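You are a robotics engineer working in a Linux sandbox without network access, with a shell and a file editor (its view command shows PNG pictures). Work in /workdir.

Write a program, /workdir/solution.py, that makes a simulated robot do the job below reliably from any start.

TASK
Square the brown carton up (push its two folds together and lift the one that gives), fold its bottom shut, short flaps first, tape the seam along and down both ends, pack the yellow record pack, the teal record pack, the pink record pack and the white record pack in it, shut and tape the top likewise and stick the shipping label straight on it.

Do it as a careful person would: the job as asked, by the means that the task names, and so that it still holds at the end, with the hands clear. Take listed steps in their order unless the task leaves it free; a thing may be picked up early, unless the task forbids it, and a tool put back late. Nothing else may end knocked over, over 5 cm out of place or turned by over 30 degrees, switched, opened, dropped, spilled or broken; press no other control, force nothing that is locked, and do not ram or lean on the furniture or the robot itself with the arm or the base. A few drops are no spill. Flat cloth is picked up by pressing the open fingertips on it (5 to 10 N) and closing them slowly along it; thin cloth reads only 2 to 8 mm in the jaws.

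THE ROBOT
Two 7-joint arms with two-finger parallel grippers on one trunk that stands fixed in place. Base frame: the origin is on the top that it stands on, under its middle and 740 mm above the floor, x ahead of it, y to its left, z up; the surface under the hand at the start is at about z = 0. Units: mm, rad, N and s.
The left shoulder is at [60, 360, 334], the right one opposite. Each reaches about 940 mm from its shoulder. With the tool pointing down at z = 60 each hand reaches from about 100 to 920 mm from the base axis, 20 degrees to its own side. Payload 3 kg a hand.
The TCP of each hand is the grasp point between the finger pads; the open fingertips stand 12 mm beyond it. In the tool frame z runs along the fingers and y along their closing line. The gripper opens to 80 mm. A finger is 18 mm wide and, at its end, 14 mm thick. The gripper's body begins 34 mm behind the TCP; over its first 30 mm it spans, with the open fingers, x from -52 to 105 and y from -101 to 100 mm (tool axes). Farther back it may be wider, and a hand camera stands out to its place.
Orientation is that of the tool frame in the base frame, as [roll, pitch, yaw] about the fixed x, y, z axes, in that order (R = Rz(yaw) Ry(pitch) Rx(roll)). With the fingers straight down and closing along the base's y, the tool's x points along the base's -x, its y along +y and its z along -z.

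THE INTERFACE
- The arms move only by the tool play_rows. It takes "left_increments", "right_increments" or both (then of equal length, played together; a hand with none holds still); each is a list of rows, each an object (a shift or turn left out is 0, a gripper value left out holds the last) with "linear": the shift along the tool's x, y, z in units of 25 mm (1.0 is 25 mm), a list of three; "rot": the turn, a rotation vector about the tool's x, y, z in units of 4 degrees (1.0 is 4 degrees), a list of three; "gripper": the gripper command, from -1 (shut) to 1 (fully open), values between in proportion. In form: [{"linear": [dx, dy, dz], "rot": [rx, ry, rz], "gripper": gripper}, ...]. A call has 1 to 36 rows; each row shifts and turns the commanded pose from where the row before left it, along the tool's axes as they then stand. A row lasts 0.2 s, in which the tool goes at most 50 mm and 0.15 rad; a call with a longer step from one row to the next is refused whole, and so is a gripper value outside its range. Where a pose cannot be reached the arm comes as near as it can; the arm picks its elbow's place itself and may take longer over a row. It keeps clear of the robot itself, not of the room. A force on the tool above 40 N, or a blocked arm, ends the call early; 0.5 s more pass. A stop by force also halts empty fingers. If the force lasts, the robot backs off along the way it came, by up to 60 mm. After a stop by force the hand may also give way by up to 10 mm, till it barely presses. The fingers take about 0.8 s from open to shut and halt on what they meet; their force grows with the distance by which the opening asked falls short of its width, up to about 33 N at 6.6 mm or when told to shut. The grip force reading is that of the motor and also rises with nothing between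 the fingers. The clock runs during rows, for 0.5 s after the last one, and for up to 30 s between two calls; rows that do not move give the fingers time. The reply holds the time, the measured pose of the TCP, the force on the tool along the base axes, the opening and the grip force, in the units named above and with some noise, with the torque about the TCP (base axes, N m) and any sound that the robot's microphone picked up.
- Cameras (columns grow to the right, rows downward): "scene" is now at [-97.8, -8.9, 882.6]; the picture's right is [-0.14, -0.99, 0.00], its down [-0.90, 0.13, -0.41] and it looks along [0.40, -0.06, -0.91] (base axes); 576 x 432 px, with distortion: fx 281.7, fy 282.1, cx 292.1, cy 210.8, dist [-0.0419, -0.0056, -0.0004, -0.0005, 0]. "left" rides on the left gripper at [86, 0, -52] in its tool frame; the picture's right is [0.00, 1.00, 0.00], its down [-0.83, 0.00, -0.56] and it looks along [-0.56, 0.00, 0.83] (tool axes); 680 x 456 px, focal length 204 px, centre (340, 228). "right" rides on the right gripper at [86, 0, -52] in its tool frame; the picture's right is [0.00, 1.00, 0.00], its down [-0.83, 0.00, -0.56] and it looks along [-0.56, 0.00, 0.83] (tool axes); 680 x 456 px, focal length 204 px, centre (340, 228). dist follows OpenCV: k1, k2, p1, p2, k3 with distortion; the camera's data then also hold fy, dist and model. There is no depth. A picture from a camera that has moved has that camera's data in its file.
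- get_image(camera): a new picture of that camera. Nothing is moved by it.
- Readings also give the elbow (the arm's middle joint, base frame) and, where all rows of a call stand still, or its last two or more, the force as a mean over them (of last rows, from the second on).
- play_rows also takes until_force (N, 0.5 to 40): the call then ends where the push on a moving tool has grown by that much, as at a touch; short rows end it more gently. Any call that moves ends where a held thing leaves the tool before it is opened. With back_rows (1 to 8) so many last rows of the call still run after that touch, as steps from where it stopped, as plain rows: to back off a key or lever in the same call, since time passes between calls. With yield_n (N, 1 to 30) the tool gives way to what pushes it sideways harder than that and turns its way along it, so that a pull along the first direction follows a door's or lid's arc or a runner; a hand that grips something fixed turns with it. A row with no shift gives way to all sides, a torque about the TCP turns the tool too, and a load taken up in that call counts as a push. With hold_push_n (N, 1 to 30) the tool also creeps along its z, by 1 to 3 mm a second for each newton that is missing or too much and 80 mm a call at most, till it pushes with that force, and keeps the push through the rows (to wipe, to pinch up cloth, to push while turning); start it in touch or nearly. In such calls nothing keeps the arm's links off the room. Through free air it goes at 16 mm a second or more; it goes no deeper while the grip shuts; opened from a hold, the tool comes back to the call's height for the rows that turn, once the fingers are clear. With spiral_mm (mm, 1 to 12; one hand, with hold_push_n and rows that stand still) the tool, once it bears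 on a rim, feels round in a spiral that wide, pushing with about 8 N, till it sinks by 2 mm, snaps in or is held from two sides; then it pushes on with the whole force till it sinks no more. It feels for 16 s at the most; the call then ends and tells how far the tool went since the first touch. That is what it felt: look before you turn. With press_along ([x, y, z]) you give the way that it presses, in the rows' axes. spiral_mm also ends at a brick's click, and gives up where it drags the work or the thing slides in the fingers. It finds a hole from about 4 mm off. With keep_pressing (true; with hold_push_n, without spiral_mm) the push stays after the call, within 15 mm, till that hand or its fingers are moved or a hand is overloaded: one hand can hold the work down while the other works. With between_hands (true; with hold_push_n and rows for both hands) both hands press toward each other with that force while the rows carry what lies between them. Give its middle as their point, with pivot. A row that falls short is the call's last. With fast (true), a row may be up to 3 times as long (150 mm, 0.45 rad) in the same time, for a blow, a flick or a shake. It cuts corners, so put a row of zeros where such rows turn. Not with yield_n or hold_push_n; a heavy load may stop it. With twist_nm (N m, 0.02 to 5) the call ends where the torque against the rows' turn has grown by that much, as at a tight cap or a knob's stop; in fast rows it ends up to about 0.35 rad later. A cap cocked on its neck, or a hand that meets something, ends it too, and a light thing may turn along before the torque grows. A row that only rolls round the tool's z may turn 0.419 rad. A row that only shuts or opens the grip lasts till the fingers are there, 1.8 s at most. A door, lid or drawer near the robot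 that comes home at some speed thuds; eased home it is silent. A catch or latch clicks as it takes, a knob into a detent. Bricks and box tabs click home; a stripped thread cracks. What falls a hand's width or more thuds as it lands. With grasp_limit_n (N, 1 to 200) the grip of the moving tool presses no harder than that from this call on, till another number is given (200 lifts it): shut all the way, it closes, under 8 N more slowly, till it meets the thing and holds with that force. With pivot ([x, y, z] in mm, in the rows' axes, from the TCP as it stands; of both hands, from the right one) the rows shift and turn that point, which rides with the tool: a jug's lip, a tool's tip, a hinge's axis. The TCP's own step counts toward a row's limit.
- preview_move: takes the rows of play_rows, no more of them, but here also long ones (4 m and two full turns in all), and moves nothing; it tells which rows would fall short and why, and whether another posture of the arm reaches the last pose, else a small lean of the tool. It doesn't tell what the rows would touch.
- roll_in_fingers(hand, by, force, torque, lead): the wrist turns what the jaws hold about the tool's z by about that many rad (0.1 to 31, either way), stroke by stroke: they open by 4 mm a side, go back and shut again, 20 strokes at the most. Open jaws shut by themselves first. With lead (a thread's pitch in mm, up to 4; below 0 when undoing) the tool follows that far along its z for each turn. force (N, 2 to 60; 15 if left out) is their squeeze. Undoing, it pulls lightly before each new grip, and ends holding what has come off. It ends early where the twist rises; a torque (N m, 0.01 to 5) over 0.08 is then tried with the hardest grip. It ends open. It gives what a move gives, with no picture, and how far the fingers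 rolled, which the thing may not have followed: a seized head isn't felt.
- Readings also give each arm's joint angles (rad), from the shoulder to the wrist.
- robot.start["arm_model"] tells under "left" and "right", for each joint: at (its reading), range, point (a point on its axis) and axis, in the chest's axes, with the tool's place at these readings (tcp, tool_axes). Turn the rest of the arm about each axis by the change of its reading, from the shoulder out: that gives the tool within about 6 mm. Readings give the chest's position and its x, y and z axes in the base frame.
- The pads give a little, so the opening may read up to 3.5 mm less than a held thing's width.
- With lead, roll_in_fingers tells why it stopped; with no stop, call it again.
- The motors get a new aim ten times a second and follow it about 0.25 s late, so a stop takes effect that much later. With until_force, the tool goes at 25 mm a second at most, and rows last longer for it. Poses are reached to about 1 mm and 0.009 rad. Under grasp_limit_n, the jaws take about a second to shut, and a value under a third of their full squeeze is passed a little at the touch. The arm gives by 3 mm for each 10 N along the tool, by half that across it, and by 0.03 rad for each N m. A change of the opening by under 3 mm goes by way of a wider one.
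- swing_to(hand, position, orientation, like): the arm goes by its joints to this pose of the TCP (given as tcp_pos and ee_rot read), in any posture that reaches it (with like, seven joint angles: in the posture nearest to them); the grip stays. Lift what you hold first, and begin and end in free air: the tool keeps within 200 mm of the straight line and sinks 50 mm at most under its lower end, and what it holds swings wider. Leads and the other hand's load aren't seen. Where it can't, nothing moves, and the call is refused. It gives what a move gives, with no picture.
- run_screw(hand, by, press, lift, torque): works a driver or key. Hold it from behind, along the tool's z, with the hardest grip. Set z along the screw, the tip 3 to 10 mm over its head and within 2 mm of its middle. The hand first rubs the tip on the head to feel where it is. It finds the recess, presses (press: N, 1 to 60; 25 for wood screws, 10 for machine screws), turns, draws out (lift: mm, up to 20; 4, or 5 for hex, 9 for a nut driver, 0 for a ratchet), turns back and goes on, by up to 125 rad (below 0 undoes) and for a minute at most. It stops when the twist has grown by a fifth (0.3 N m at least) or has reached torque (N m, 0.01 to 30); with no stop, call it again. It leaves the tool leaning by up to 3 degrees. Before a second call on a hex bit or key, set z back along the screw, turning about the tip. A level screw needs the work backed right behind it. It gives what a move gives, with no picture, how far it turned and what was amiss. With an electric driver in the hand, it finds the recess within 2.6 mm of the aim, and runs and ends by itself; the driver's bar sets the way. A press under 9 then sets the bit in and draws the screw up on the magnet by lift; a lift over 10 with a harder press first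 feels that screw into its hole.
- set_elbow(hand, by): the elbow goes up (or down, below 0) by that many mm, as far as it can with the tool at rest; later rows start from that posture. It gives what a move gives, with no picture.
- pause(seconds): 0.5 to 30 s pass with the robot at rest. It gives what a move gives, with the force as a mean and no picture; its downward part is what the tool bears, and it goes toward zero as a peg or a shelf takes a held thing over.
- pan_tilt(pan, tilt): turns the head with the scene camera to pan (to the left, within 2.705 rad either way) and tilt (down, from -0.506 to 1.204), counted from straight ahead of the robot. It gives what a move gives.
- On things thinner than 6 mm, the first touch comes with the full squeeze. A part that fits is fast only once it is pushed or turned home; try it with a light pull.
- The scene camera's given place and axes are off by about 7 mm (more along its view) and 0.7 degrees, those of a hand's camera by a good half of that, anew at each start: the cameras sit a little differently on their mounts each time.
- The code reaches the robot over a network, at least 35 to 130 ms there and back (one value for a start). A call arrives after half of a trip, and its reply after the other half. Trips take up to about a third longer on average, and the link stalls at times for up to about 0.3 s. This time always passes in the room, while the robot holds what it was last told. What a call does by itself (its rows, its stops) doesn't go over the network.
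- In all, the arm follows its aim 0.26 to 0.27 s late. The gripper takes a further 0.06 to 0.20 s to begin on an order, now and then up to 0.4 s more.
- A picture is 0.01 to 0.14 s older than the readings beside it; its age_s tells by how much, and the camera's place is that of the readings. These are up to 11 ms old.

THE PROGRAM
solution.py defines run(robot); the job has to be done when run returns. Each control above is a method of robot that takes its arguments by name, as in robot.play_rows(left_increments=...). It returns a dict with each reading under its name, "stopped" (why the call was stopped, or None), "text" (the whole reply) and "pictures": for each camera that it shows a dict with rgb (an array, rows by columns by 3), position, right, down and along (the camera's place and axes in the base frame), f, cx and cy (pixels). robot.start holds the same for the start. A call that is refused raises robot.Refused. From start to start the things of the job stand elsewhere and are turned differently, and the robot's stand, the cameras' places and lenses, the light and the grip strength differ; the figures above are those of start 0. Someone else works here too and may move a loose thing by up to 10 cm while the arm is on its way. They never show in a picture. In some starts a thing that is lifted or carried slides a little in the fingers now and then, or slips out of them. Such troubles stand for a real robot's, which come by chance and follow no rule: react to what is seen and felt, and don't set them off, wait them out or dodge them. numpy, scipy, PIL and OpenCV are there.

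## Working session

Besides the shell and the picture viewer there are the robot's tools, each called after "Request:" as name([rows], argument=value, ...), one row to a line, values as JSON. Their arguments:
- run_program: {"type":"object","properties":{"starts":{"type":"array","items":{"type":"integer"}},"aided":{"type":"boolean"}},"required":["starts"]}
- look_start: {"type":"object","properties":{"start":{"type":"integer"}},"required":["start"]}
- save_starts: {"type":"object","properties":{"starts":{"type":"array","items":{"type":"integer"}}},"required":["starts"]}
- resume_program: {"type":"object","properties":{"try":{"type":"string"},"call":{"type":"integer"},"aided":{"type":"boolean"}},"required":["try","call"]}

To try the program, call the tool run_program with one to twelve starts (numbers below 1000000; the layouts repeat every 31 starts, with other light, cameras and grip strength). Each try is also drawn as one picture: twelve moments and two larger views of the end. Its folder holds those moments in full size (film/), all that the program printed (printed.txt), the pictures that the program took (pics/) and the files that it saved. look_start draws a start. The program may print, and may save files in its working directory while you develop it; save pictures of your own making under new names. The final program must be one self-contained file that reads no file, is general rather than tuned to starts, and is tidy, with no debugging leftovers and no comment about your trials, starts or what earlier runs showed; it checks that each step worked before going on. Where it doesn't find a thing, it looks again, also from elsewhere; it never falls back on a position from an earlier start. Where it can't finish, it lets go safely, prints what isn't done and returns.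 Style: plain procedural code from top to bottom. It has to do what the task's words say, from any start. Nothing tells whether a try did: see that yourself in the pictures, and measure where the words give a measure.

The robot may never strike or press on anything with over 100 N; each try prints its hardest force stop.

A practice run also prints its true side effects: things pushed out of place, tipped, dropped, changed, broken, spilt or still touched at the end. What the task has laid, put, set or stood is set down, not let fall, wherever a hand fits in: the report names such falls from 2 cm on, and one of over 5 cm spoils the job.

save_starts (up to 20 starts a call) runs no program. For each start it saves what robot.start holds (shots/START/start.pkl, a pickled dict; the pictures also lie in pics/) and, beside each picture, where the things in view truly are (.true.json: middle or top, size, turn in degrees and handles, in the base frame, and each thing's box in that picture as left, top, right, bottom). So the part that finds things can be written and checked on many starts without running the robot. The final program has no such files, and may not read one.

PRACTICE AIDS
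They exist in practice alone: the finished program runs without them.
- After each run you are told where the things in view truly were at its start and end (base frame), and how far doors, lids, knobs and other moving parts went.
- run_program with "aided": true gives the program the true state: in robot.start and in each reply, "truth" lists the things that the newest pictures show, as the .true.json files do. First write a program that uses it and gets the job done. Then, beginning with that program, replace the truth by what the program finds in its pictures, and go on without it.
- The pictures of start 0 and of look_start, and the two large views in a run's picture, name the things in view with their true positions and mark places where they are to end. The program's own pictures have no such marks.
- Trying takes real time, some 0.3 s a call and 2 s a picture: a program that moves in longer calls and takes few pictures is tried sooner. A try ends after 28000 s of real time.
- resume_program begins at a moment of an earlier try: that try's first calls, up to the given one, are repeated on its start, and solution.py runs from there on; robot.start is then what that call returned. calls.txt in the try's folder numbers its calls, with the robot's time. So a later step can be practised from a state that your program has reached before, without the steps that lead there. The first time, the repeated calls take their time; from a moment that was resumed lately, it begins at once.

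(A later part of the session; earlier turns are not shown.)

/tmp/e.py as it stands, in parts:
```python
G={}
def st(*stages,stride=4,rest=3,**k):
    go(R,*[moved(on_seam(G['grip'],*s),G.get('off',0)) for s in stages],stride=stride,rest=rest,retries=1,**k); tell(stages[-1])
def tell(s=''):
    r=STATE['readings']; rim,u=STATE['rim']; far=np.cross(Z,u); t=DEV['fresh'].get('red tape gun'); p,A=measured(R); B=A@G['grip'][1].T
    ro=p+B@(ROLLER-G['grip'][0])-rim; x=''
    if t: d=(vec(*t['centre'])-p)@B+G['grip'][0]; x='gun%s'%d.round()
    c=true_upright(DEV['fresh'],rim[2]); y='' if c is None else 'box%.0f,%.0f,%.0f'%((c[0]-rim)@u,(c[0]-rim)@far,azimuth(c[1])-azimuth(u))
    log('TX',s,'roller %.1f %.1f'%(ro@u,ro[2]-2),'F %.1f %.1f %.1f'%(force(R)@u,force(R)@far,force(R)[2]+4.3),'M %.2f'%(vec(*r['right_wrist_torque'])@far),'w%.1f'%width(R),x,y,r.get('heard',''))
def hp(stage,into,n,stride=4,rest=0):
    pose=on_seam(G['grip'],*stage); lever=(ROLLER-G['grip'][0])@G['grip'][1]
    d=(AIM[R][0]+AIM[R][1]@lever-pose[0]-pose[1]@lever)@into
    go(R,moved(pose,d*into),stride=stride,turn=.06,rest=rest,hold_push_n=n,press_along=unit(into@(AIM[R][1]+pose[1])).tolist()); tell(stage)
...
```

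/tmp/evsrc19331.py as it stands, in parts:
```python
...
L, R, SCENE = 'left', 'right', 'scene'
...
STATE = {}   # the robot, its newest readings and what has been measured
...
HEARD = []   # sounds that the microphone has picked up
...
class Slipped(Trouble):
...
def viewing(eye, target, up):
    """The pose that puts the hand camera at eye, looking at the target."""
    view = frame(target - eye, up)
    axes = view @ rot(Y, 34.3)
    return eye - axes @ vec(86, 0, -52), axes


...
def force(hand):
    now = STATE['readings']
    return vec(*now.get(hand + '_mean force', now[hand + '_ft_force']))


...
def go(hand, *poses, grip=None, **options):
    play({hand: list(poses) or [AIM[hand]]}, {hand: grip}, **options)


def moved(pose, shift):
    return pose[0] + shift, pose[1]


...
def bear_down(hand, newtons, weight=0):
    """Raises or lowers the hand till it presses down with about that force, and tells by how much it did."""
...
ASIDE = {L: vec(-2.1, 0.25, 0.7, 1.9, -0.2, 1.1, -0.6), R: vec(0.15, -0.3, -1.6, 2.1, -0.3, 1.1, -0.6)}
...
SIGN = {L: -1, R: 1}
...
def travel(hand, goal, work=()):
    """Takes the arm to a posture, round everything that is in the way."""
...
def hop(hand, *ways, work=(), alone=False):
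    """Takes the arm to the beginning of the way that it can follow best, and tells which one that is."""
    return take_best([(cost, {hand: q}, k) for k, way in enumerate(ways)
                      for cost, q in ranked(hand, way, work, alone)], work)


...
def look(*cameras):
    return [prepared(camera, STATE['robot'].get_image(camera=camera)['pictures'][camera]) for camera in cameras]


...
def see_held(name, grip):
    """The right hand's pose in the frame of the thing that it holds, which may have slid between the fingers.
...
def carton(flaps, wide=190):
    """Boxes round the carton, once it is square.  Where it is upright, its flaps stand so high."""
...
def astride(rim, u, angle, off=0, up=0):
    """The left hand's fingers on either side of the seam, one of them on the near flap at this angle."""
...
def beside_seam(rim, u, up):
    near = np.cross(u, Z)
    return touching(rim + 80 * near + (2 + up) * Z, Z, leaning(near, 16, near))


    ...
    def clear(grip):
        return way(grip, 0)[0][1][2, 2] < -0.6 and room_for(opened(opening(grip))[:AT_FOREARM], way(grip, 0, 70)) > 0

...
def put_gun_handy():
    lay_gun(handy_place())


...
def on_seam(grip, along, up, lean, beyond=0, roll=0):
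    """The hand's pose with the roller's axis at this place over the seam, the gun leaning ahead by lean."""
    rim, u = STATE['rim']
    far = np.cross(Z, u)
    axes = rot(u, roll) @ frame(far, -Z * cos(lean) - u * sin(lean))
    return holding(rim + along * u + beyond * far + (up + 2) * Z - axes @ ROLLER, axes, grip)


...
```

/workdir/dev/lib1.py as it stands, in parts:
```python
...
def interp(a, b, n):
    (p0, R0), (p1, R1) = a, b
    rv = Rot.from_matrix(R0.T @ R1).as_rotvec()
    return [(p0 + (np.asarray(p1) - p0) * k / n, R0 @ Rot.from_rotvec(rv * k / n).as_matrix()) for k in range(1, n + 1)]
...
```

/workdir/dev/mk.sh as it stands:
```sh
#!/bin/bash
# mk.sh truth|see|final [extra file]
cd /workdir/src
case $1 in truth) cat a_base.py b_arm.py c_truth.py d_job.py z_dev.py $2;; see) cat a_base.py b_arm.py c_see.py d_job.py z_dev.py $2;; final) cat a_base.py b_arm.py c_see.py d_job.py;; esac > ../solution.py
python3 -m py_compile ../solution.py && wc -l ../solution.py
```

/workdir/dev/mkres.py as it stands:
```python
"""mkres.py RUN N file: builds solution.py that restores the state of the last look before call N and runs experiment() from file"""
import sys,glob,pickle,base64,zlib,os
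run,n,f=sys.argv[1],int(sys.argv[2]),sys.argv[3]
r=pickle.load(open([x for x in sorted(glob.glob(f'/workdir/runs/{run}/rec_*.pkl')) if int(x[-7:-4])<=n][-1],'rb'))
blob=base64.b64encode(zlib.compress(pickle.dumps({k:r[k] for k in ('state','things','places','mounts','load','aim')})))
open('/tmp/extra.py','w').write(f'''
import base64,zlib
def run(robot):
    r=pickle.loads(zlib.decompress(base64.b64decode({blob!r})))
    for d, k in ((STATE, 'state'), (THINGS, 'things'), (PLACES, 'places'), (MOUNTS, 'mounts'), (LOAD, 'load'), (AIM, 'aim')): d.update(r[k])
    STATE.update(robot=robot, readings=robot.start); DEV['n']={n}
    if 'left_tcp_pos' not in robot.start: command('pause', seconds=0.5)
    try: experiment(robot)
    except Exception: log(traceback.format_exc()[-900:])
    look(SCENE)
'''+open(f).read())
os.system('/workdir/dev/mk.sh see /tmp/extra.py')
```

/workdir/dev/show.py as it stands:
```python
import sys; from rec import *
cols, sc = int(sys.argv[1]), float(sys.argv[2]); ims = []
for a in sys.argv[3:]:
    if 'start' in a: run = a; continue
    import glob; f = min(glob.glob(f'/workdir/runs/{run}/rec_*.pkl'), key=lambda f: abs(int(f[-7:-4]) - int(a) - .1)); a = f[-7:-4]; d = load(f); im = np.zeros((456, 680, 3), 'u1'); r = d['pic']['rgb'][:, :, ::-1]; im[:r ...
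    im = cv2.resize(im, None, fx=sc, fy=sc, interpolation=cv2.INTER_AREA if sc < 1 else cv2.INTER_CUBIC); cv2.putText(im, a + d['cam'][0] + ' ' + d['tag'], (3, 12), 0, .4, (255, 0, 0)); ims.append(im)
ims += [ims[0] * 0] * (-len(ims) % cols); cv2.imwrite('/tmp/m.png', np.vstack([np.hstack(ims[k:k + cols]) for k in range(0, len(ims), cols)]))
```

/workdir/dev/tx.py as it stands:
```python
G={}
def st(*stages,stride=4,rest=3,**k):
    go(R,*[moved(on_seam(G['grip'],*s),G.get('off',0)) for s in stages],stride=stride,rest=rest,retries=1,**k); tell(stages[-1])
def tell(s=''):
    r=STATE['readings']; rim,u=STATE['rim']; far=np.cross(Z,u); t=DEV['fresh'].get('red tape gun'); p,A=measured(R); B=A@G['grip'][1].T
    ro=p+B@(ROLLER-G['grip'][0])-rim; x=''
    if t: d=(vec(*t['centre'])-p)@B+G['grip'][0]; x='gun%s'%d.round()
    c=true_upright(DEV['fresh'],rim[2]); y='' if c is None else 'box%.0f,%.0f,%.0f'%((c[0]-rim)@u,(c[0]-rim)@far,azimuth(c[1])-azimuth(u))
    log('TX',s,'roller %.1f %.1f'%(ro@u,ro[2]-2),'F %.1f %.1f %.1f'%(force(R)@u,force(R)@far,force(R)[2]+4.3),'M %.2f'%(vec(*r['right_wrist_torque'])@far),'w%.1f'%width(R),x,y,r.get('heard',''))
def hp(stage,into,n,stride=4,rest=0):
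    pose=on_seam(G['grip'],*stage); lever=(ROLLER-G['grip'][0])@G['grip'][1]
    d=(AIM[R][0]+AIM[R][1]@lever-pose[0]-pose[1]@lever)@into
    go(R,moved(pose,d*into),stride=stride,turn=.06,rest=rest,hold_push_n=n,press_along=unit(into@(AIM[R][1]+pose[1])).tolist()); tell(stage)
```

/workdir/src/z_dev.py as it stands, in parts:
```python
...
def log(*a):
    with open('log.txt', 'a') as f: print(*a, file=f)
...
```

```bash
cd /workdir; grep -v ^TX runs/089*/log.txt | tail -18 | cut -c1-170; cd dev; python show.py 1 2 089_start161 252
```

```text
#234 471 experiment/hp r(318,37,496) F(-1,0,-1) w22   
#235 474 experiment/hp r(312,-33,486) F(0,1,0) w22   {'heard': 'rip, rip'}
#236 476 experiment/hp r(305,-102,471) F(0,0,-2) w22   {'heard': 'rip'}
#237 478 experiment/hp r(302,-144,459) F(-1,1,0) w22   {'heard': 'rip'}
#238 479 experiment/hp r(299,-172,451) F(1,0,0) w22   {'heard': 'rip'}
#239 485 experiment/st r(295,-227,390) F(0,0,-4) w22   
#240 487 experiment/st r(295,-224,390) F(0,-4,-4) w22   {'heard': 'rip'}
#241 489 experiment/hp r(296,-223,389) F(0,-4,-4) w22   
#242 491 experiment/hp r(295,-222,375) F(-1,-3,-5) w22   {'heard': 'rip'}
#243 492 experiment/hp r(295,-222,359) F(0,-3,-4) w22   {'heard': 'rip'}
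#244 493 experiment/hp r(294,-221,350) F(-1,-4,-3) w22   
#245 495 experiment/hp r(295,-220,338) F(0,-3,-4) w22   
#246 499 experiment/st r(298,-182,380) F(0,0,-4) w23   
#247 502 experiment/st r(299,-172,387) F(0,-2,-4) w23   
#248 504 experiment/st r(299,-167,391) F(0,-1,-4) w23   
#249 506 experiment/st r(299,-162,395) F(0,-5,-2) w23   
#250 508 experiment/st r(300,-157,400) F(-1,-8,0) w23   
#251 511 experiment/st r(294,-219,453) F(0,0,-4) w23   
```

View /tmp/m.png

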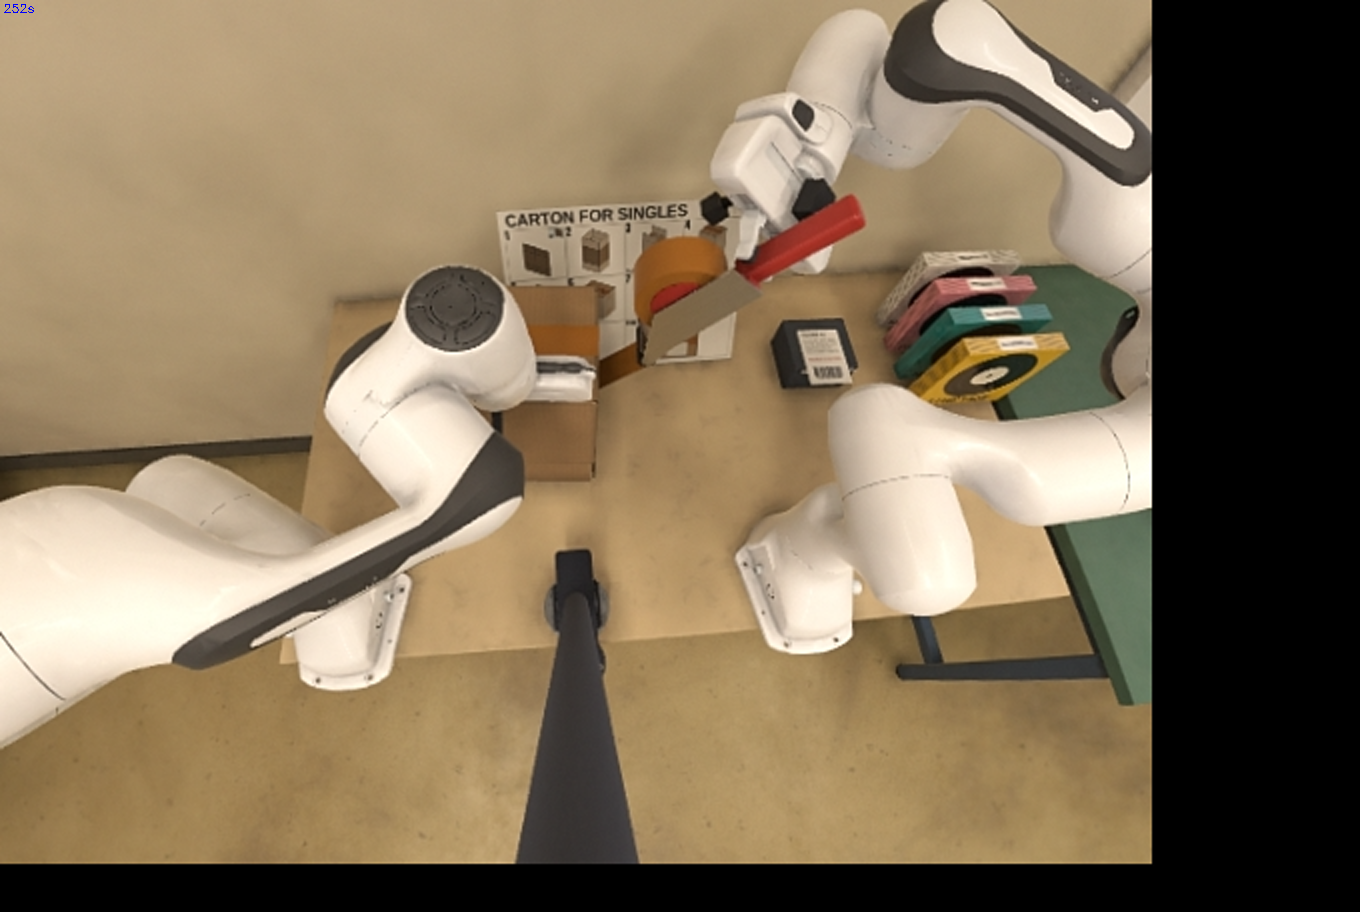

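```bash
cd /workdir/dev
cat tx.py > /tmp/e.py; cat >> /tmp/e.py <<'E'
def cut(up,du,n=3):
    HEARD.clear(); hp((120,up,51),-u,n)
    for k,l in enumerate((48,46,44,42,40,38)):
        hp((120,up+du*(k+1),l),-u,n,stride=2,rest=2)
        if 'snap' in HEARD: break
    st((135,-60,45),(150,20,51),stride=15)
def again():
    st((100,20,51),(100,7,51),stride=8); st((113,7,52),(122,5,52),(126,0,60),(124,-9,68),(120,-10,68))
    hp((120,-60,68),-u,7)
def experiment(robot):
    global u
    G['grip']=see_held(*STATE['held']); rim,u=STATE['rim']
    st((-128,-60,2),stride=8); st((-111,-60,2),stride=2)
    hp((-110,-4,2),u,6.5)
    st((-108,5,2),(-105,10,2),(-97,10,2),(-88,9,0))
    go(L, astride(rim, u, 90, 12), beside_seam(rim, u, 12), stride=10); go(L, beside_seam(rim, u, -2), stride=2, rest=2, retries=1); bear_down(L, 14)
    for a,l in ((-20,22),(60,42),(104,52)): hp((a,9,l),-Z,7,stride=8)
    st((113,7,52),(122,5,52),(126,0,60),(124,-9,68),(120,-10,68))
    hp((120,-60,68),-u,7)
    log('TX A'); cut(-63,-.5)
    again(); log('TX B'); cut(-56,0)
    again(); log('TX C'); cut(-68,0,1.5)
E
python mkres.py 078_start161 215 /tmp/e.py
```

```text
2336 ../solution.py
```

Request:
resume_program(try="078_start161", call=215, aided=true)

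```text
start 161: the program ran to its end; ended at 557 s after 45 calls; force stops 0; side effects: ds carton front bottom is still touched; ds gun is still touched; picture: runs/090_start161/film.png
truly, at the start (base frame, mm): brown carton middle [234.0, -125.0, 2.0], turned -85.0 degrees; yellow record pack middle [145.0, 133.0, 92.0], turned -105.0 degrees; brown carton inside top [137.0, -134.0, 94.0], turned -85.0 degrees; teal record pack middle [223.0, 159.0, 92.0], turned -92.0 degrees; pink record pack middle [312.0, 145.0, 92.0], turned -79.0 degrees; white record pack middle [398.0, 167.0, 92.0], turned -86.0 degrees; shipping label middle [395.0, -479.0, 75.0], turned -91.0 degrees; leaflet middle [538.0, -122.0, 133.0], turned -89.0 degrees; brown carton back top flap middle [398.0, -291.0, 12.0], turned to -0.0 degrees (shut 90.0, open 0.0); label feeder middle [421.0, -480.0, 38.0], turned -91.0 degrees; brown carton front top flap middle [382.0, -112.0, 2.0], turned to 0.0 degrees (shut 90.0, open 0.0); brown carton left top flap middle [377.0, -98.0, 9.0], turned to 0.0 degrees (shut 90.0, open 0.0)
truly, at the end (base frame, mm): brown carton middle [219.0, 33.0, 194.0], turned -95.0 degrees; yellow record pack middle [333.0, -750.0, 92.0], turned 90.0 degrees; brown carton inside top [311.0, 24.0, 291.0], turned -95.0 degrees; teal record pack middle [393.0, -748.0, 92.0], turned 90.0 degrees; pink record pack middle [457.0, -748.0, 92.0], turned 90.0 degrees; white record pack middle [516.0, -749.0, 92.0], turned -90.0 degrees; shipping label middle [395.0, -479.0, 75.0], turned -91.0 degrees; brown carton front bottom flap middle [265.0, 29.0, 297.0], turned to 89.8 degrees (shut 90.0, open 0.0); red tape gun middle [332.0, -176.0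, 449.0], turned 30.0 degrees; brown carton right bottom flap middle [305.0, -37.0, 293.0], turned to 89.7 degrees (shut 90.0, open 0.0); brown carton back bottom flap middle [357.0, 20.0, 298.0], turned to 89.5 degrees (shut 90.0, open 0.0); brown carton back wall middle [402.0, 15.0, 194.0], turned to 90.3 degrees (shut 90.0, open 0.0); brown carton front top flap middle [220.0, 33.0, 45.0], turned to 0.4 degrees (shut 90.0, open 0.0); leaflet middle [539.0, -122.0, 133.0], turned -89.0 degrees
truly, parts that move: brown carton back top flap turns from 90 (shut) to 0 (open) degrees: -0 at the start, -0 to -0 on the way, -0 at the end; brown carton front top flap turns from 90 (shut) to 0 (open) degrees: 0 at the start, 0 to 0.7 on the way, 0.4 at the end; brown carton left top flap turns from 90 (shut) to 0 (open) degrees: 0 at the start, 0 to 0 on the way, 0 at the end; brown carton front bottom flap turns from 90 (shut) to 0 (open) degrees: 90 at the start, 89.8 to 90.3 on the way, 89.8 at the end; brown carton left bottom flap turns from 90 (shut) to 0 (open) degrees: 89.7 at the start, 89.7 to 90 on the way, 89.7 at the end; brown carton back bottom flap turns from 90 (shut) to 0 (open) degrees: 90 at the start, 89.5 to 90 on the way, 89.5 at the end; brown carton right bottom flap turns from 90 (shut) to 0 (open) degrees: 89.7 at the start, 89.7 to 90 on the way, 89.7 at the end; brown carton left wall turns from 90 (shut) to 0 (open) degrees: 89.7 at the start, 89.7 to 89.7 on the way, 89.7 at the end
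```

```bash
cd /workdir; grep -E "^TX|Error|Trouble" runs/090*/log.txt
```

```text
TX (-128, -60, 2) roller -129.3 -58.8 F -0.1 -0.0 0.0 M -0.09 w21.8 gun[0. 1. 1.] box2,2,-0 
TX (-111, -60, 2) roller -116.8 -59.4 F -3.2 0.1 0.0 M 0.53 w22.0 gun[-0.  1. -0.] box2,2,-0 
TX (-110, -4, 2) roller -112.0 -1.9 F -3.6 -0.3 0.8 M 0.60 w22.4 gun[0. 2. 0.] box2,2,-0 rip, rip
TX (-88, 9, 0) roller -94.1 11.3 F -6.0 0.6 9.6 M 0.81 w23.2 gun[-1.  3.  0.] box2,2,-0 rip
TX (-20, 9, 22) roller -25.9 -1.5 F -3.8 -0.6 8.2 M 0.96 w27.4 gun[-1. 11.  2.] box33,1,-1 rip
TX (60, 9, 42) roller 58.8 1.9 F -0.7 0.0 3.8 M 0.26 w24.1 gun[2. 6. 2.] box33,1,-1 rip, snap, rip
TX (104, 9, 52) roller 102.6 -1.8 F 0.1 -0.2 5.2 M 0.43 w24.2 gun[2. 6. 2.] box33,1,-1 rip
TX (120, -10, 68) roller 119.2 -7.0 F 0.7 -0.0 7.4 M 0.84 w24.2 gun[2. 6. 3.] box33,1,-1 rip
TX (120, -60, 68) roller 100.6 -55.2 F 0.8 -0.4 8.0 M 1.19 w31.4 gun[-2. 17.  6.] box33,1,-1 rip
TX A
TX (120, -63, 51) roller 100.7 -57.6 F 0.3 -0.3 8.8 M 1.34 w34.0 gun[-4. 19.  7.] box33,1,-1 
TX (120, -63.5, 48) roller 100.2 -59.4 F -0.1 -0.4 9.2 M 1.21 w34.5 gun[-5. 20.  8.] box33,1,-1 
TX (120, -64.0, 46) roller 99.9 -59.2 F 0.8 -0.6 10.4 M 1.45 w35.2 gun[-6. 21.  7.] box33,1,-1 
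TX (120, -64.5, 44) roller 100.1 -60.7 F -0.3 -0.3 9.8 M 1.39 w35.5 gun[-6. 22.  8.] box33,1,-1 
TX (120, -65.0, 42) roller 99.0 -60.6 F 0.5 -0.9 11.1 M 1.43 w35.9 gun[-7. 22.  9.] box33,1,-1 
TX (120, -65.5, 40) roller 98.7 -62.2 F 0.2 -0.7 11.0 M 1.44 w36.6 gun[-7. 23.  9.] box33,1,-1 
TX (120, -66.0, 38) roller 98.3 -62.5 F 1.2 -0.8 11.6 M 1.49 w37.1 gun[-8. 23.  9.] box33,1,-1 
TX (150, 20, 51) roller 150.6 17.4 F 0.5 -0.0 0.4 M -0.25 w22.2 gun[ 4. -1. 33.] box33,1,-1 snap
TX (100, 7, 51) roller 99.8 4.4 F -0.1 0.2 -0.0 M -0.29 w22.2 gun[ 4. -0. 33.] box33,1,-1 
TX (120, -10, 68) roller 120.3 -13.0 F 1.2 1.4 0.4 M -0.31 w22.0 gun[ 2.  1. 35.] box33,1,-1 
TX (120, -60, 68) roller 111.1 -62.2 F 0.9 0.9 1.4 M -0.18 w22.0 gun[-0.  0. 40.] box33,1,-1 
TX B
TX (120, -56, 51) roller 123.1 -56.8 F -0.1 0.4 -0.5 M -0.27 w22.4 gun[-0.  0. 40.] box32,2,-0 
TX (120, -56, 48) roller 120.5 -54.8 F 1.2 0.9 0.8 M -0.32 w22.4 gun[-1.  0. 40.] box32,2,-0 
TX (120, -56, 46) roller 120.7 -56.4 F 1.8 1.3 1.6 M -0.33 w21.9 gun[-1. -0. 41.] box32,2,-0 
TX (120, -56, 44) roller 121.8 -55.7 F 1.3 0.7 1.0 M -0.28 w21.9 gun[-1.  0. 41.] box32,2,-0 
TX (120, -56, 42) roller 123.1 -56.3 F 0.7 0.8 1.0 M -0.22 w21.9 gun[-1.  1. 41.] box32,2,-0 
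TX (120, -56, 40) roller 124.2 -55.8 F 0.9 1.3 1.5 M -0.25 w21.9 gun[-1.  0. 40.] box32,2,-0 
TX (120, -56, 38) roller 124.6 -56.3 F 0.7 1.2 1.0 M -0.20 w21.9 gun[-1.  0. 40.] box32,2,-0 
TX (150, 20, 51) roller 149.8 20.8 F -0.1 0.0 0.5 M -0.24 w21.9 gun[-1. -0. 40.] box32,2,-0 
TX (100, 7, 51) roller 100.3 7.3 F -0.0 -0.1 0.1 M -0.25 w21.9 gun[-1.  0. 40.] box32,2,-0 
TX (120, -10, 68) roller 119.3 -10.7 F -0.0 0.4 -0.0 M -0.27 w21.9 gun[-1. -0. 40.] box32,2,-0 
TX (120, -60, 68) roller 101.4 -59.6 F 1.7 1.1 1.8 M -0.15 w21.9 gun[-1.  0. 41.] box32,2,-0 
TX C
TX (120, -68, 51) roller 117.9 -68.2 F 1.2 1.4 0.8 M -0.29 w21.9 gun[-2.  0. 41.] box32,2,-0 
TX (120, -68, 48) roller 121.0 -68.1 F 0.2 0.8 0.4 M -0.21 w21.9 gun[-2.  1. 41.] box32,2,-0 
TX (120, -68, 46) roller 122.1 -67.7 F 0.9 1.1 0.8 M -0.22 w21.9 gun[-2.  1. 42.] box32,2,-0 
TX (120, -68, 44) roller 123.3 -67.6 F 1.3 0.8 1.6 M -0.27 w21.9 gun[-2. -0. 41.] box32,2,-0 
TX (120, -68, 42) roller 124.9 -67.6 F 0.8 1.1 1.4 M -0.25 w21.9 gun[-2.  0. 42.] box32,2,-0 
TX (120, -68, 40) roller 126.1 -67.0 F 0.9 1.1 1.7 M -0.15 w21.9 gun[-2.  0. 41.] box32,2,-0 
TX (120, -68, 38) roller 128.2 -68.1 F 1.0 1.0 1.7 M -0.18 w21.9 gun[-2. -0. 42.] box32,2,-0 
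TX (150, 20, 51) roller 150.2 19.8 F 0.2 -0.3 0.2 M -0.25 w21.9 gun[-2.  1. 41.] box32,2,-0 
```

```bash
cd /workdir/dev
cat >> tx.py <<'E'
def ro(stages,into,give,n=6,least=3.3,depth=0,stride=4):
    for s in stages:
        for _ in range(5):
            go(R,moved(on_seam(G['grip'],*s),depth*into),stride=stride,turn=.07,rest=2); tell((*s,round(depth,1)))
            push=-(force(R)+4.3*Z)@into; depth+=np.clip(n-push,-3,4)*give
            if push>least: break
    return depth
E
cat tx.py > /tmp/e.py; cat >> /tmp/e.py <<'E'
def cut(d,up,du,n=3):
    HEARD.clear(); d=ro([(123,up,58),(123,up,50)],-u,1,n,-1,d)
    for k,l in enumerate((47,45,43,41,39)):
        d=ro([(123,up+du*(k+1),l)],-u,1,n,-1,d,2)
        if 'snap' in HEARD: break
    st((135,-60,45),(150,20,51),stride=15)
def down():
    st((113,10,52),(124,8,54),(128,0,60),(127,-10,68))
    return ro([(123,h,68) for h in (-10,-23,-36,-49,-62)],-u,.5)
def again():
    st((100,20,51),stride=8); ro([(100,10,51)],-Z,.5,6.5)
    return down()
def experiment(robot):
    global u
    G['grip']=see_held(*STATE['held']); rim,u=STATE['rim']
    st((-128,-60,2),stride=8)
    ro([(-113,h,2) for h in (-60,-46,-32,-18,-4)],u,1)
    st((-114,4,2),(-112,15,2),(-96,15,2))
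    ro([(-96,10,2)],-Z,.4,6.5)
    go(L, astride(rim, u, 90, 12), beside_seam(rim, u, 12), stride=10); go(L, beside_seam(rim, u, -2), stride=2, rest=2, retries=1); bear_down(L, 14)
    ro([(a,10,round(np.interp(a,(-88,70),(0,51)))) for a in range(-76,105,20)],-Z,.4,6.5,stride=8)
    d=down()
    log('TX A'); cut(d,-63,-.5)
    d=again(); log('TX B'); cut(d,-56,0)
    d=again(); log('TX C'); cut(d,-62,0,5)
E
python mkres.py 078_start161 215 /tmp/e.py
```

```text
2346 ../solution.py
```

Request:
resume_program(try="078_start161", call=215)

```text
start 161: the program ran to its end; ended at 584 s after 69 calls; force stops 0; side effects: ds carton front bottom is still touched; ds gun is still touched; picture: runs/091_start161/film.png
truly, at the start (base frame, mm): brown carton middle [234.0, -125.0, 2.0], turned -85.0 degrees; yellow record pack middle [145.0, 133.0, 92.0], turned -105.0 degrees; brown carton inside top [137.0, -134.0, 94.0], turned -85.0 degrees; teal record pack middle [223.0, 159.0, 92.0], turned -92.0 degrees; pink record pack middle [312.0, 145.0, 92.0], turned -79.0 degrees; white record pack middle [398.0, 167.0, 92.0], turned -86.0 degrees; shipping label middle [395.0, -479.0, 75.0], turned -91.0 degrees; leaflet middle [538.0, -122.0, 133.0], turned -89.0 degrees; brown carton back top flap middle [398.0, -291.0, 12.0], turned to -0.0 degrees (shut 90.0, open 0.0); label feeder middle [421.0, -480.0, 38.0], turned -91.0 degrees; brown carton front top flap middle [382.0, -112.0, 2.0], turned to 0.0 degrees (shut 90.0, open 0.0); brown carton left top flap middle [377.0, -98.0, 9.0], turned to 0.0 degrees (shut 90.0, open 0.0)
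truly, at the end (base frame, mm): brown carton middle [223.0, 63.0, 194.0], turned -94.0 degrees; yellow record pack middle [333.0, -750.0, 92.0], turned 90.0 degrees; brown carton inside top [314.0, 57.0, 291.0], turned -94.0 degrees; teal record pack middle [393.0, -748.0, 92.0], turned 90.0 degrees; pink record pack middle [457.0, -748.0, 92.0], turned 90.0 degrees; white record pack middle [516.0, -749.0, 92.0], turned -90.0 degrees; shipping label middle [395.0, -479.0, 75.0], turned -91.0 degrees; brown carton front bottom flap middle [268.0, 60.0, 297.0], turned to 89.7 degrees (shut 90.0, open 0.0); red tape gun middle [293.0, -166.0, 446.0], turned 85.0 degrees; brown carton right bottom flap middle [310.0, -5.0, 293.0], turned to 89.7 degrees (shut 90.0, open 0.0); brown carton back bottom flap middle [360.0, 53.0, 298.0], turned to 89.4 degrees (shut 90.0, open 0.0); brown carton right wall middle [307.0, -50.0, 194.0], turned to 89.9 degrees (shut 90.0, open 0.0); brown carton back wall middle [406.0, 50.0, 194.0], turned to 90.1 degrees (shut 90.0, open 0.0); brown carton front top flap middle [223.0, 63.0, 45.0], turned to 0.8 degrees (shut 90.0, open 0.0); leaflet middle [539.0, -122.0, 133.0], turned -89.0 degrees
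truly, parts that move: brown carton back top flap turns from 90 (shut) to 0 (open) degrees: -0 at the start, -0 to -0 on the way, -0 at the end; brown carton front top flap turns from 90 (shut) to 0 (open) degrees: 0 at the start, 0 to 0.8 on the way, 0.8 at the end; brown carton left top flap turns from 90 (shut) to 0 (open) degrees: 0 at the start, 0 to 0 on the way, 0 at the end; brown carton front bottom flap turns from 90 (shut) to 0 (open) degrees: 90 at the start, 89.7 to 90 on the way, 89.7 at the end; brown carton left bottom flap turns from 90 (shut) to 0 (open) degrees: 89.7 at the start, 89.7 to 89.8 on the way, 89.7 at the end; brown carton back bottom flap turns from 90 (shut) to 0 (open) degrees: 90 at the start, 89.4 to 90 on the way, 89.4 at the end; brown carton right bottom flap turns from 90 (shut) to 0 (open) degrees: 89.7 at the start, 89.7 to 89.8 on the way, 89.7 at the end; brown carton left wall turns from 90 (shut) to 0 (open) degrees: 89.7 at the start, 89.7 to 89.9 on the way, 89.9 at the end
```

```bash
cd /workdir; grep -E "^TX|Error|Trouble" runs/091*/log.txt | sed 's/np.float64//; s/^TX //'
```

```text
(-128, -60, 2) roller -128.8 -59.4 F -0.1 -0.0 0.0 M -0.09 w21.8   
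(-113, -60, 2, 0) roller -117.6 -59.7 F -2.5 0.2 0.2 M 0.41 w22.0   
(-113, -60, 2, (3.5)) roller -116.0 -59.6 F -3.8 0.0 0.3 M 0.61 w22.0   rip
(-113, -46, 2, (5.8)) roller -114.3 -46.0 F -4.1 0.4 0.1 M 0.67 w22.5   
(-113, -32, 2, (7.6)) roller -112.8 -32.3 F -3.7 0.3 -0.1 M 0.65 w22.1   rip
(-113, -18, 2, (9.9)) roller -110.7 -18.3 F -4.0 -0.3 -0.2 M 0.73 w22.4   rip
(-113, -4, 2, (11.9)) roller -108.3 -4.6 F -4.4 0.1 -0.2 M 0.69 w22.7   
(-96, 15, 2) roller -97.9 15.3 F -0.1 0.2 0.0 M -0.09 w21.7   
(-96, 10, 2, 0) roller -98.1 13.3 F -0.7 0.7 7.7 M -0.16 w21.7   rip
(-76, 10, 4, 0) roller -77.6 13.2 F -1.0 0.2 8.6 M -0.07 w21.7   rip
(-56, 10, 10, (-0.9)) roller -58.5 13.2 F -0.6 0.2 9.4 M 0.07 w21.7   rip
(-36, 10, 17, (-2.0)) roller -38.9 13.0 F -0.8 -0.2 6.0 M 0.11 w21.7   rip
(-16, 10, 23, (-1.8)) roller -16.7 12.8 F -0.5 0.1 3.2 M -0.04 w21.7   rip
(-16, 10, 23, (-0.5)) roller -16.7 12.7 F 0.5 0.2 7.1 M -0.02 w21.7   
(4, 10, 30, (-0.8)) roller 1.9 12.6 F -0.3 0.1 5.4 M 0.10 w21.7   rip
(24, 10, 36, (-0.3)) roller 21.0 12.5 F -0.4 -0.1 5.5 M 0.27 w21.7   rip
(44, 10, 43, (0.1)) roller 40.6 12.2 F -0.7 0.3 5.6 M 0.40 w21.7   rip, rip
(64, 10, 49, (0.4)) roller 61.1 11.8 F -0.2 0.2 4.7 M 0.27 w21.7   rip
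(84, 10, 51, (1.2)) roller 80.0 11.7 F -0.3 -0.1 5.1 M 0.38 w21.7   rip
(104, 10, 51, (1.7)) roller 100.2 11.5 F 0.1 0.1 5.7 M 0.41 w21.7   rip
(127, -10, 68) roller 125.5 -10.6 F -0.1 -0.1 0.0 M -0.31 w21.7   
(123, -10, 68, 0) roller 123.5 -12.1 F 4.5 -0.2 0.7 M -0.64 w21.9   rip
(123, -23, 68, (0.8)) roller 122.8 -25.4 F 3.7 0.2 0.2 M -0.62 w22.0   rip
(123, -36, 68, (1.9)) roller 121.8 -38.0 F 4.0 0.1 0.7 M -0.68 w22.2   rip
(123, -49, 68, (2.9)) roller 121.0 -50.9 F 4.7 -0.3 0.5 M -0.65 w22.7   
(123, -62, 68, (3.6)) roller 121.0 -64.0 F 3.5 -0.0 0.4 M -0.60 w22.7   
A
(123, -63, 58, (4.8)) roller 118.1 -64.3 F 3.2 0.0 0.6 M -0.66 w22.7   
(123, -63, 50, (4.6)) roller 117.3 -63.2 F 1.8 0.2 0.5 M -0.58 w22.7   
(123, -63.5, 47, (5.8)) roller 116.8 -63.4 F 2.1 0.0 0.2 M -0.63 w22.7   
(123, -64.0, 45, (6.7)) roller 116.5 -63.4 F 7.5 0.4 3.9 M -0.61 w22.8   
(123, -64.5, 43, (3.7)) roller 118.7 -63.8 F 3.6 0.1 1.7 M -0.45 w22.8   
(123, -65.0, 41, (3.1)) roller 121.2 -64.2 F 7.0 0.8 3.6 M -0.67 w22.8   
(123, -65.5, 39, (0.1)) roller 123.1 -64.6 F 6.7 0.2 4.6 M -0.56 w22.8   
(150, 20, 51) roller 148.4 20.9 F -0.1 -0.1 0.4 M -0.29 w22.2   
(100, 20, 51) roller 98.2 20.9 F -0.3 0.0 0.4 M -0.29 w22.2   
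(100, 10, 51, 0) roller 96.5 13.3 F 0.1 -0.0 3.5 M 0.12 w21.9   
(127, -10, 68) roller 124.5 -9.4 F 0.2 0.2 0.3 M -0.32 w21.9   snap, rip
(123, -10, 68, 0) roller 123.5 -10.9 F 4.3 0.1 0.8 M -0.67 w21.9   rip
(123, -23, 68, (0.9)) roller 121.9 -23.8 F 4.6 0.1 0.3 M -0.68 w22.2   rip
(123, -36, 68, (1.6)) roller 120.7 -36.9 F 4.1 0.0 -0.1 M -0.75 w22.3   rip
(123, -49, 68, (2.5)) roller 119.7 -49.9 F 5.3 -0.1 0.6 M -0.77 w22.6   
(123, -62, 68, (2.9)) roller 119.2 -62.6 F 3.7 0.1 0.2 M -0.63 w22.6   
B
(123, -56, 58, (4.0)) roller 117.4 -56.4 F 2.2 0.1 0.1 M -0.65 w23.1   
(123, -56, 50, (4.8)) roller 116.2 -55.4 F 1.1 -0.1 0.1 M -0.52 w22.8   
(123, -56, 47, (6.7)) roller 115.3 -56.1 F 3.5 0.4 0.7 M -0.75 w22.8   
(123, -56, 45, (6.2)) roller 115.3 -56.0 F 2.5 -0.3 -0.2 M -0.60 w22.8   snap
(150, 20, 51) roller 147.7 20.8 F 0.4 -0.1 0.5 M -0.28 w22.6   
(100, 20, 51) roller 98.3 20.6 F -0.3 0.0 0.2 M -0.28 w22.6   
(100, 10, 51, 0) roller 95.2 13.5 F 0.6 0.3 4.6 M 0.22 w21.8   rip
(127, -10, 68) roller 124.1 -9.1 F 2.4 -0.2 0.2 M -0.51 w21.8   rip
(123, -10, 68, 0) roller 121.6 -10.2 F 5.1 0.4 0.7 M -0.78 w22.2   
(123, -23, 68, (0.5)) roller 121.1 -23.7 F 4.4 -0.5 0.4 M -0.68 w22.4   rip
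(123, -36, 68, (1.3)) roller 120.4 -36.1 F 4.1 -0.2 0.7 M -0.70 w22.6   rip
(123, -49, 68, (2.2)) roller 119.3 -49.5 F 5.1 0.1 0.2 M -0.80 w22.8   
(123, -62, 68, (2.7)) roller 118.5 -61.7 F 4.6 0.2 0.3 M -0.71 w22.9   
C
(123, -62, 58, (3.4)) roller 116.8 -60.9 F 2.6 0.1 0.3 M -0.60 w23.1   
(123, -62, 50, (5.7)) roller 115.4 -62.0 F 2.4 0.2 0.1 M -0.69 w23.1   
(123, -62, 47, (8.3)) roller 113.2 -61.4 F 3.9 0.5 0.9 M -0.66 w23.3   
(123, -62, 45, (9.4)) roller 113.3 -60.5 F 9.1 1.4 4.4 M -0.75 w23.3   
(123, -62, 43, (6.4)) roller 114.7 -60.3 F 4.8 0.2 2.1 M -0.59 w23.3   
(123, -62, 41, (6.6)) roller 116.3 -60.2 F 9.7 0.6 5.9 M -0.73 w23.3   
(123, -62, 39, (3.6)) roller 118.5 -60.3 F 8.2 -0.4 5.0 M -0.63 w23.3   
(150, 20, 51) roller 146.0 21.4 F 0.1 -0.2 0.6 M -0.30 w22.1   
```

```bash
cd /workdir/dev
cat tx.py > /tmp/e.py; cat >> /tmp/e.py <<'E'
_tell=tell
def tell(s=''):
    if G.get('on') or 'snap' in (STATE['readings'].get('heard') or ''): _tell(tuple(map(float,s)))
def cut(d,up,n=2.5,off=0):
    HEARD.clear(); d=ro([(123,up,58),(123,up,50)],-u,1,n,-1,d-1); G['on']=1
    for k,l in enumerate((48,46,44,42,40,38,36)):
        d2=ro([(123+off,up,l)],-u,1,n,-1,d,2)
        if not off: d=d2
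        if force(R)[2]+4.3>2: break
    G['on']=0; st((135,-50,45),(150,20,51),stride=15)
def down(last):
    st((113,10,52),(124,8,54),(128,0,60),(127,-10,68))
    return ro([(123,h,68) for h in np.linspace(-10,last,5)],-u,.5)
def again(last):
    st((100,20,51),stride=8); ro([(100,8,51)],-Z,.5,6.5)
    return down(last)
def tape_end():
    rim,u=STATE['rim']
    for hand,side in SIGN.items():
        hop(hand,[viewing(rim+side*250*u+60*Z,rim+side*108*u-20*Z,Z)],work=carton(2))
    look(L,R,SCENE)
def experiment(robot):
    global u
    G['grip']=see_held(*STATE['held']); rim,u=STATE['rim']
    st((-128,-60,2),stride=8)
    ro([(-113,h,2) for h in (-60,-46,-32,-18,-4)],u,1)
    st((-114,4,2),(-112,15,2),(-96,15,2))
    ro([(-96,10,2)],-Z,.4,6.5)
    go(L, astride(rim, u, 90, 12), beside_seam(rim, u, 12), stride=10); go(L, beside_seam(rim, u, -2), stride=2, rest=2, retries=1); bear_down(L, 14)
    ro([(a,10,round(np.interp(a,(-88,70),(0,51)))) for a in range(-76,105,20)],-Z,.4,6.5,stride=8)
    d=down(-66)
    log('TX A'); cut(d,-48)
    d=again(-55); log('TX B'); cut(d,-55)
    d=again(-50); log('TX C'); cut(d,-40)
    d=again(-50); log('TX D'); cut(d,-48,off=7)
    go(L, beside_seam(rim, u, 20), beside_seam(rim - 60 * u, u, 70)); travel(L, ASIDE[L], carton(2))
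    put_gun_handy(); tape_end()
E
python mkres.py 078_start161 215 /tmp/e.py
```

```text
2358 ../solution.py
```

Request:
resume_program(try="078_start161", call=215)

```text
start 161: the program ran to its end; ended at 709 s after 128 calls; force stops 0; side effects: none; picture: runs/092_start161/film.png
truly, at the start (base frame, mm): brown carton middle [234.0, -125.0, 2.0], turned -85.0 degrees; yellow record pack middle [145.0, 133.0, 92.0], turned -105.0 degrees; brown carton inside top [137.0, -134.0, 94.0], turned -85.0 degrees; teal record pack middle [223.0, 159.0, 92.0], turned -92.0 degrees; pink record pack middle [312.0, 145.0, 92.0], turned -79.0 degrees; white record pack middle [398.0, 167.0, 92.0], turned -86.0 degrees; shipping label middle [395.0, -479.0, 75.0], turned -91.0 degrees; leaflet middle [538.0, -122.0, 133.0], turned -89.0 degrees; brown carton back top flap middle [398.0, -291.0, 12.0], turned to -0.0 degrees (shut 90.0, open 0.0); label feeder middle [421.0, -480.0, 38.0], turned -91.0 degrees; brown carton front top flap middle [382.0, -112.0, 2.0], turned to 0.0 degrees (shut 90.0, open 0.0); brown carton left top flap middle [377.0, -98.0, 9.0], turned to 0.0 degrees (shut 90.0, open 0.0)
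truly, at the end (base frame, mm): brown carton middle [222.0, 63.0, 194.0], turned -95.0 degrees; yellow record pack middle [333.0, -750.0, 92.0], turned 90.0 degrees; brown carton inside top [313.0, 55.0, 291.0], turned -95.0 degrees; teal record pack middle [393.0, -748.0, 92.0], turned 90.0 degrees; pink record pack middle [457.0, -748.0, 92.0], turned 90.0 degrees; white record pack middle [516.0, -749.0, 92.0], turned -90.0 degrees; brown carton right wall middle [304.0, -51.0, 194.0], turned to 89.8 degrees (shut 90.0, open 0.0); brown carton left wall middle [323.0, 162.0, 194.0], turned to 89.8 degrees (shut 90.0, open 0.0); brown carton right bottom flap middle [308.0, -6.0, 293.0], turned to 89.7 degrees (shut 90.0, open 0.0); brown carton left bottom flap middle [319.0, 116.0, 293.0], turned to 89.7 degrees (shut 90.0, open 0.0); brown carton front bottom flap middle [267.0, 59.0, 297.0], turned to 89.6 degrees (shut 90.0, open 0.0); brown carton back bottom flap middle [359.0, 51.0, 298.0], turned to 89.1 degrees (shut 90.0, open 0.0); brown carton back wall middle [405.0, 47.0, 194.0], turned to 90.2 degrees (shut 90.0, open 0.0); brown carton right top flap middle [304.0, -51.0, 49.0], turned to -0.0 degrees (shut 90.0, open 0.0); brown carton left top flap middle [323.0, 161.0, 49.0], turned to 0.1 degrees (shut 90.0, open 0.0); leaflet middle [539.0, -122.0, 133.0], turned -89.0 degrees
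truly, parts that move: brown carton back top flap turns from 90 (shut) to 0 (open) degrees: -0 at the start, -0 to -0 on the way, -0 at the end; brown carton front top flap turns from 90 (shut) to 0 (open) degrees: 0 at the start, 0 to 0.7 on the way, 0.6 at the end; brown carton left top flap turns from 90 (shut) to 0 (open) degrees: 0 at the start, 0 to 0.1 on the way, 0.1 at the end; brown carton front bottom flap turns from 90 (shut) to 0 (open) degrees: 90 at the start, 89.6 to 90 on the way, 89.6 at the end; brown carton left bottom flap turns from 90 (shut) to 0 (open) degrees: 89.7 at the start, 89.7 to 89.8 on the way, 89.7 at the end; brown carton back bottom flap turns from 90 (shut) to 0 (open) degrees: 90 at the start, 89.1 to 90 on the way, 89.1 at the end; brown carton right bottom flap turns from 90 (shut) to 0 (open) degrees: 89.7 at the start, 89.7 to 89.8 on the way, 89.7 at the end; brown carton left wall turns from 90 (shut) to 0 (open) degrees: 89.7 at the start, 89.7 to 89.8 on the way, 89.8 at the end
```

```bash
cd /workdir; grep -E "^TX|Error|Trouble|COST" runs/092*/log.txt | sed 's/np.float64//; s/^TX //'; cd dev; python show.py 3 .8 092_start161 $(ls ../runs/092*/rec_*.pkl | tail -3 | sed 's/.*rec_//; s/.pkl//')
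```

```text
A
(123.0, -48.0, 48.0, 6.6) roller 116.1 -48.9 F 2.5 0.0 0.1 M -0.65 w22.9   
(123.0, -48.0, 46.0, 6.5) roller 116.0 -48.4 F 1.3 0.3 0.0 M -0.53 w22.9   
(123.0, -48.0, 44.0, 7.7) roller 115.9 -49.1 F 2.7 0.5 0.3 M -0.63 w22.9   snap
(123.0, -48.0, 42.0, 7.5) roller 116.8 -49.3 F 3.2 1.0 0.3 M -0.67 w22.9   
(123.0, -48.0, 40.0, 6.8) roller 117.4 -49.2 F 4.8 -0.1 1.6 M -0.78 w23.0   
(123.0, -48.0, 38.0, 4.6) roller 117.4 -47.9 F 2.4 0.1 -0.6 M -0.61 w23.0   
(123.0, -48.0, 36.0, 4.7) roller 118.3 -48.7 F 2.2 -0.2 0.4 M -0.54 w23.0   
B
(123.0, -55.0, 48.0, 4.9) roller 117.1 -55.6 F 2.7 -0.2 0.5 M -0.64 w22.6   
(123.0, -55.0, 46.0, 4.7) roller 117.2 -55.5 F 2.0 -0.0 0.0 M -0.60 w22.6   
(123.0, -55.0, 44.0, 5.2) roller 117.2 -55.5 F 2.4 0.6 0.3 M -0.56 w22.6   snap
(123.0, -55.0, 42.0, 5.3) roller 117.4 -55.4 F 2.7 0.2 0.5 M -0.58 w22.6   
(123.0, -55.0, 40.0, 5.1) roller 118.0 -55.1 F 3.6 -0.2 0.8 M -0.67 w22.6   
(123.0, -55.0, 38.0, 4.0) roller 119.3 -54.8 F 4.7 0.1 3.0 M -0.58 w22.6   
C
(123.0, -40.0, 48.0, 6.0) roller 116.3 -40.8 F 3.1 0.2 0.3 M -0.72 w23.1   
(123.0, -40.0, 46.0, 5.5) roller 116.1 -40.5 F 2.1 -0.0 -0.1 M -0.62 w23.1   
(123.0, -40.0, 44.0, 5.9) roller 116.0 -40.3 F 3.0 -0.1 0.7 M -0.59 w23.1   snap
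(123.0, -40.0, 42.0, 5.4) roller 116.3 -40.0 F 2.5 0.2 0.8 M -0.61 w23.2   
(123.0, -40.0, 40.0, 5.3) roller 116.7 -40.1 F 3.5 -0.2 1.5 M -0.66 w23.2   
(123.0, -40.0, 38.0, 4.3) roller 117.9 -39.9 F 2.6 0.1 0.3 M -0.61 w23.2   
(123.0, -40.0, 36.0, 4.2) roller 118.3 -40.1 F 3.6 0.4 1.2 M -0.72 w23.2   
D
(130.0, -48.0, 48.0, 4.2) roller 121.3 -46.7 F 0.3 0.1 0.0 M -0.25 w22.7   
(130.0, -48.0, 46.0, 4.2) roller 122.0 -47.4 F 0.3 -0.1 0.0 M -0.27 w22.5   
(130.0, -48.0, 44.0, 4.2) roller 121.6 -47.1 F 0.1 0.1 -0.0 M -0.26 w22.5   
(130.0, -48.0, 42.0, 4.2) roller 121.1 -47.6 F -0.2 0.3 0.9 M -0.24 w22.5   
(130.0, -48.0, 40.0, 4.2) roller 121.0 -47.8 F -0.3 -0.3 0.3 M -0.25 w22.4   
(130.0, -48.0, 38.0, 4.2) roller 120.8 -47.6 F -0.3 -0.1 0.3 M -0.22 w22.5   
(130.0, -48.0, 36.0, 4.2) roller 121.7 -47.9 F 0.2 0.0 0.2 M -0.25 w22.5   
  COST 0.58 experiment/put_gun_handy/lay_gun/hop
```

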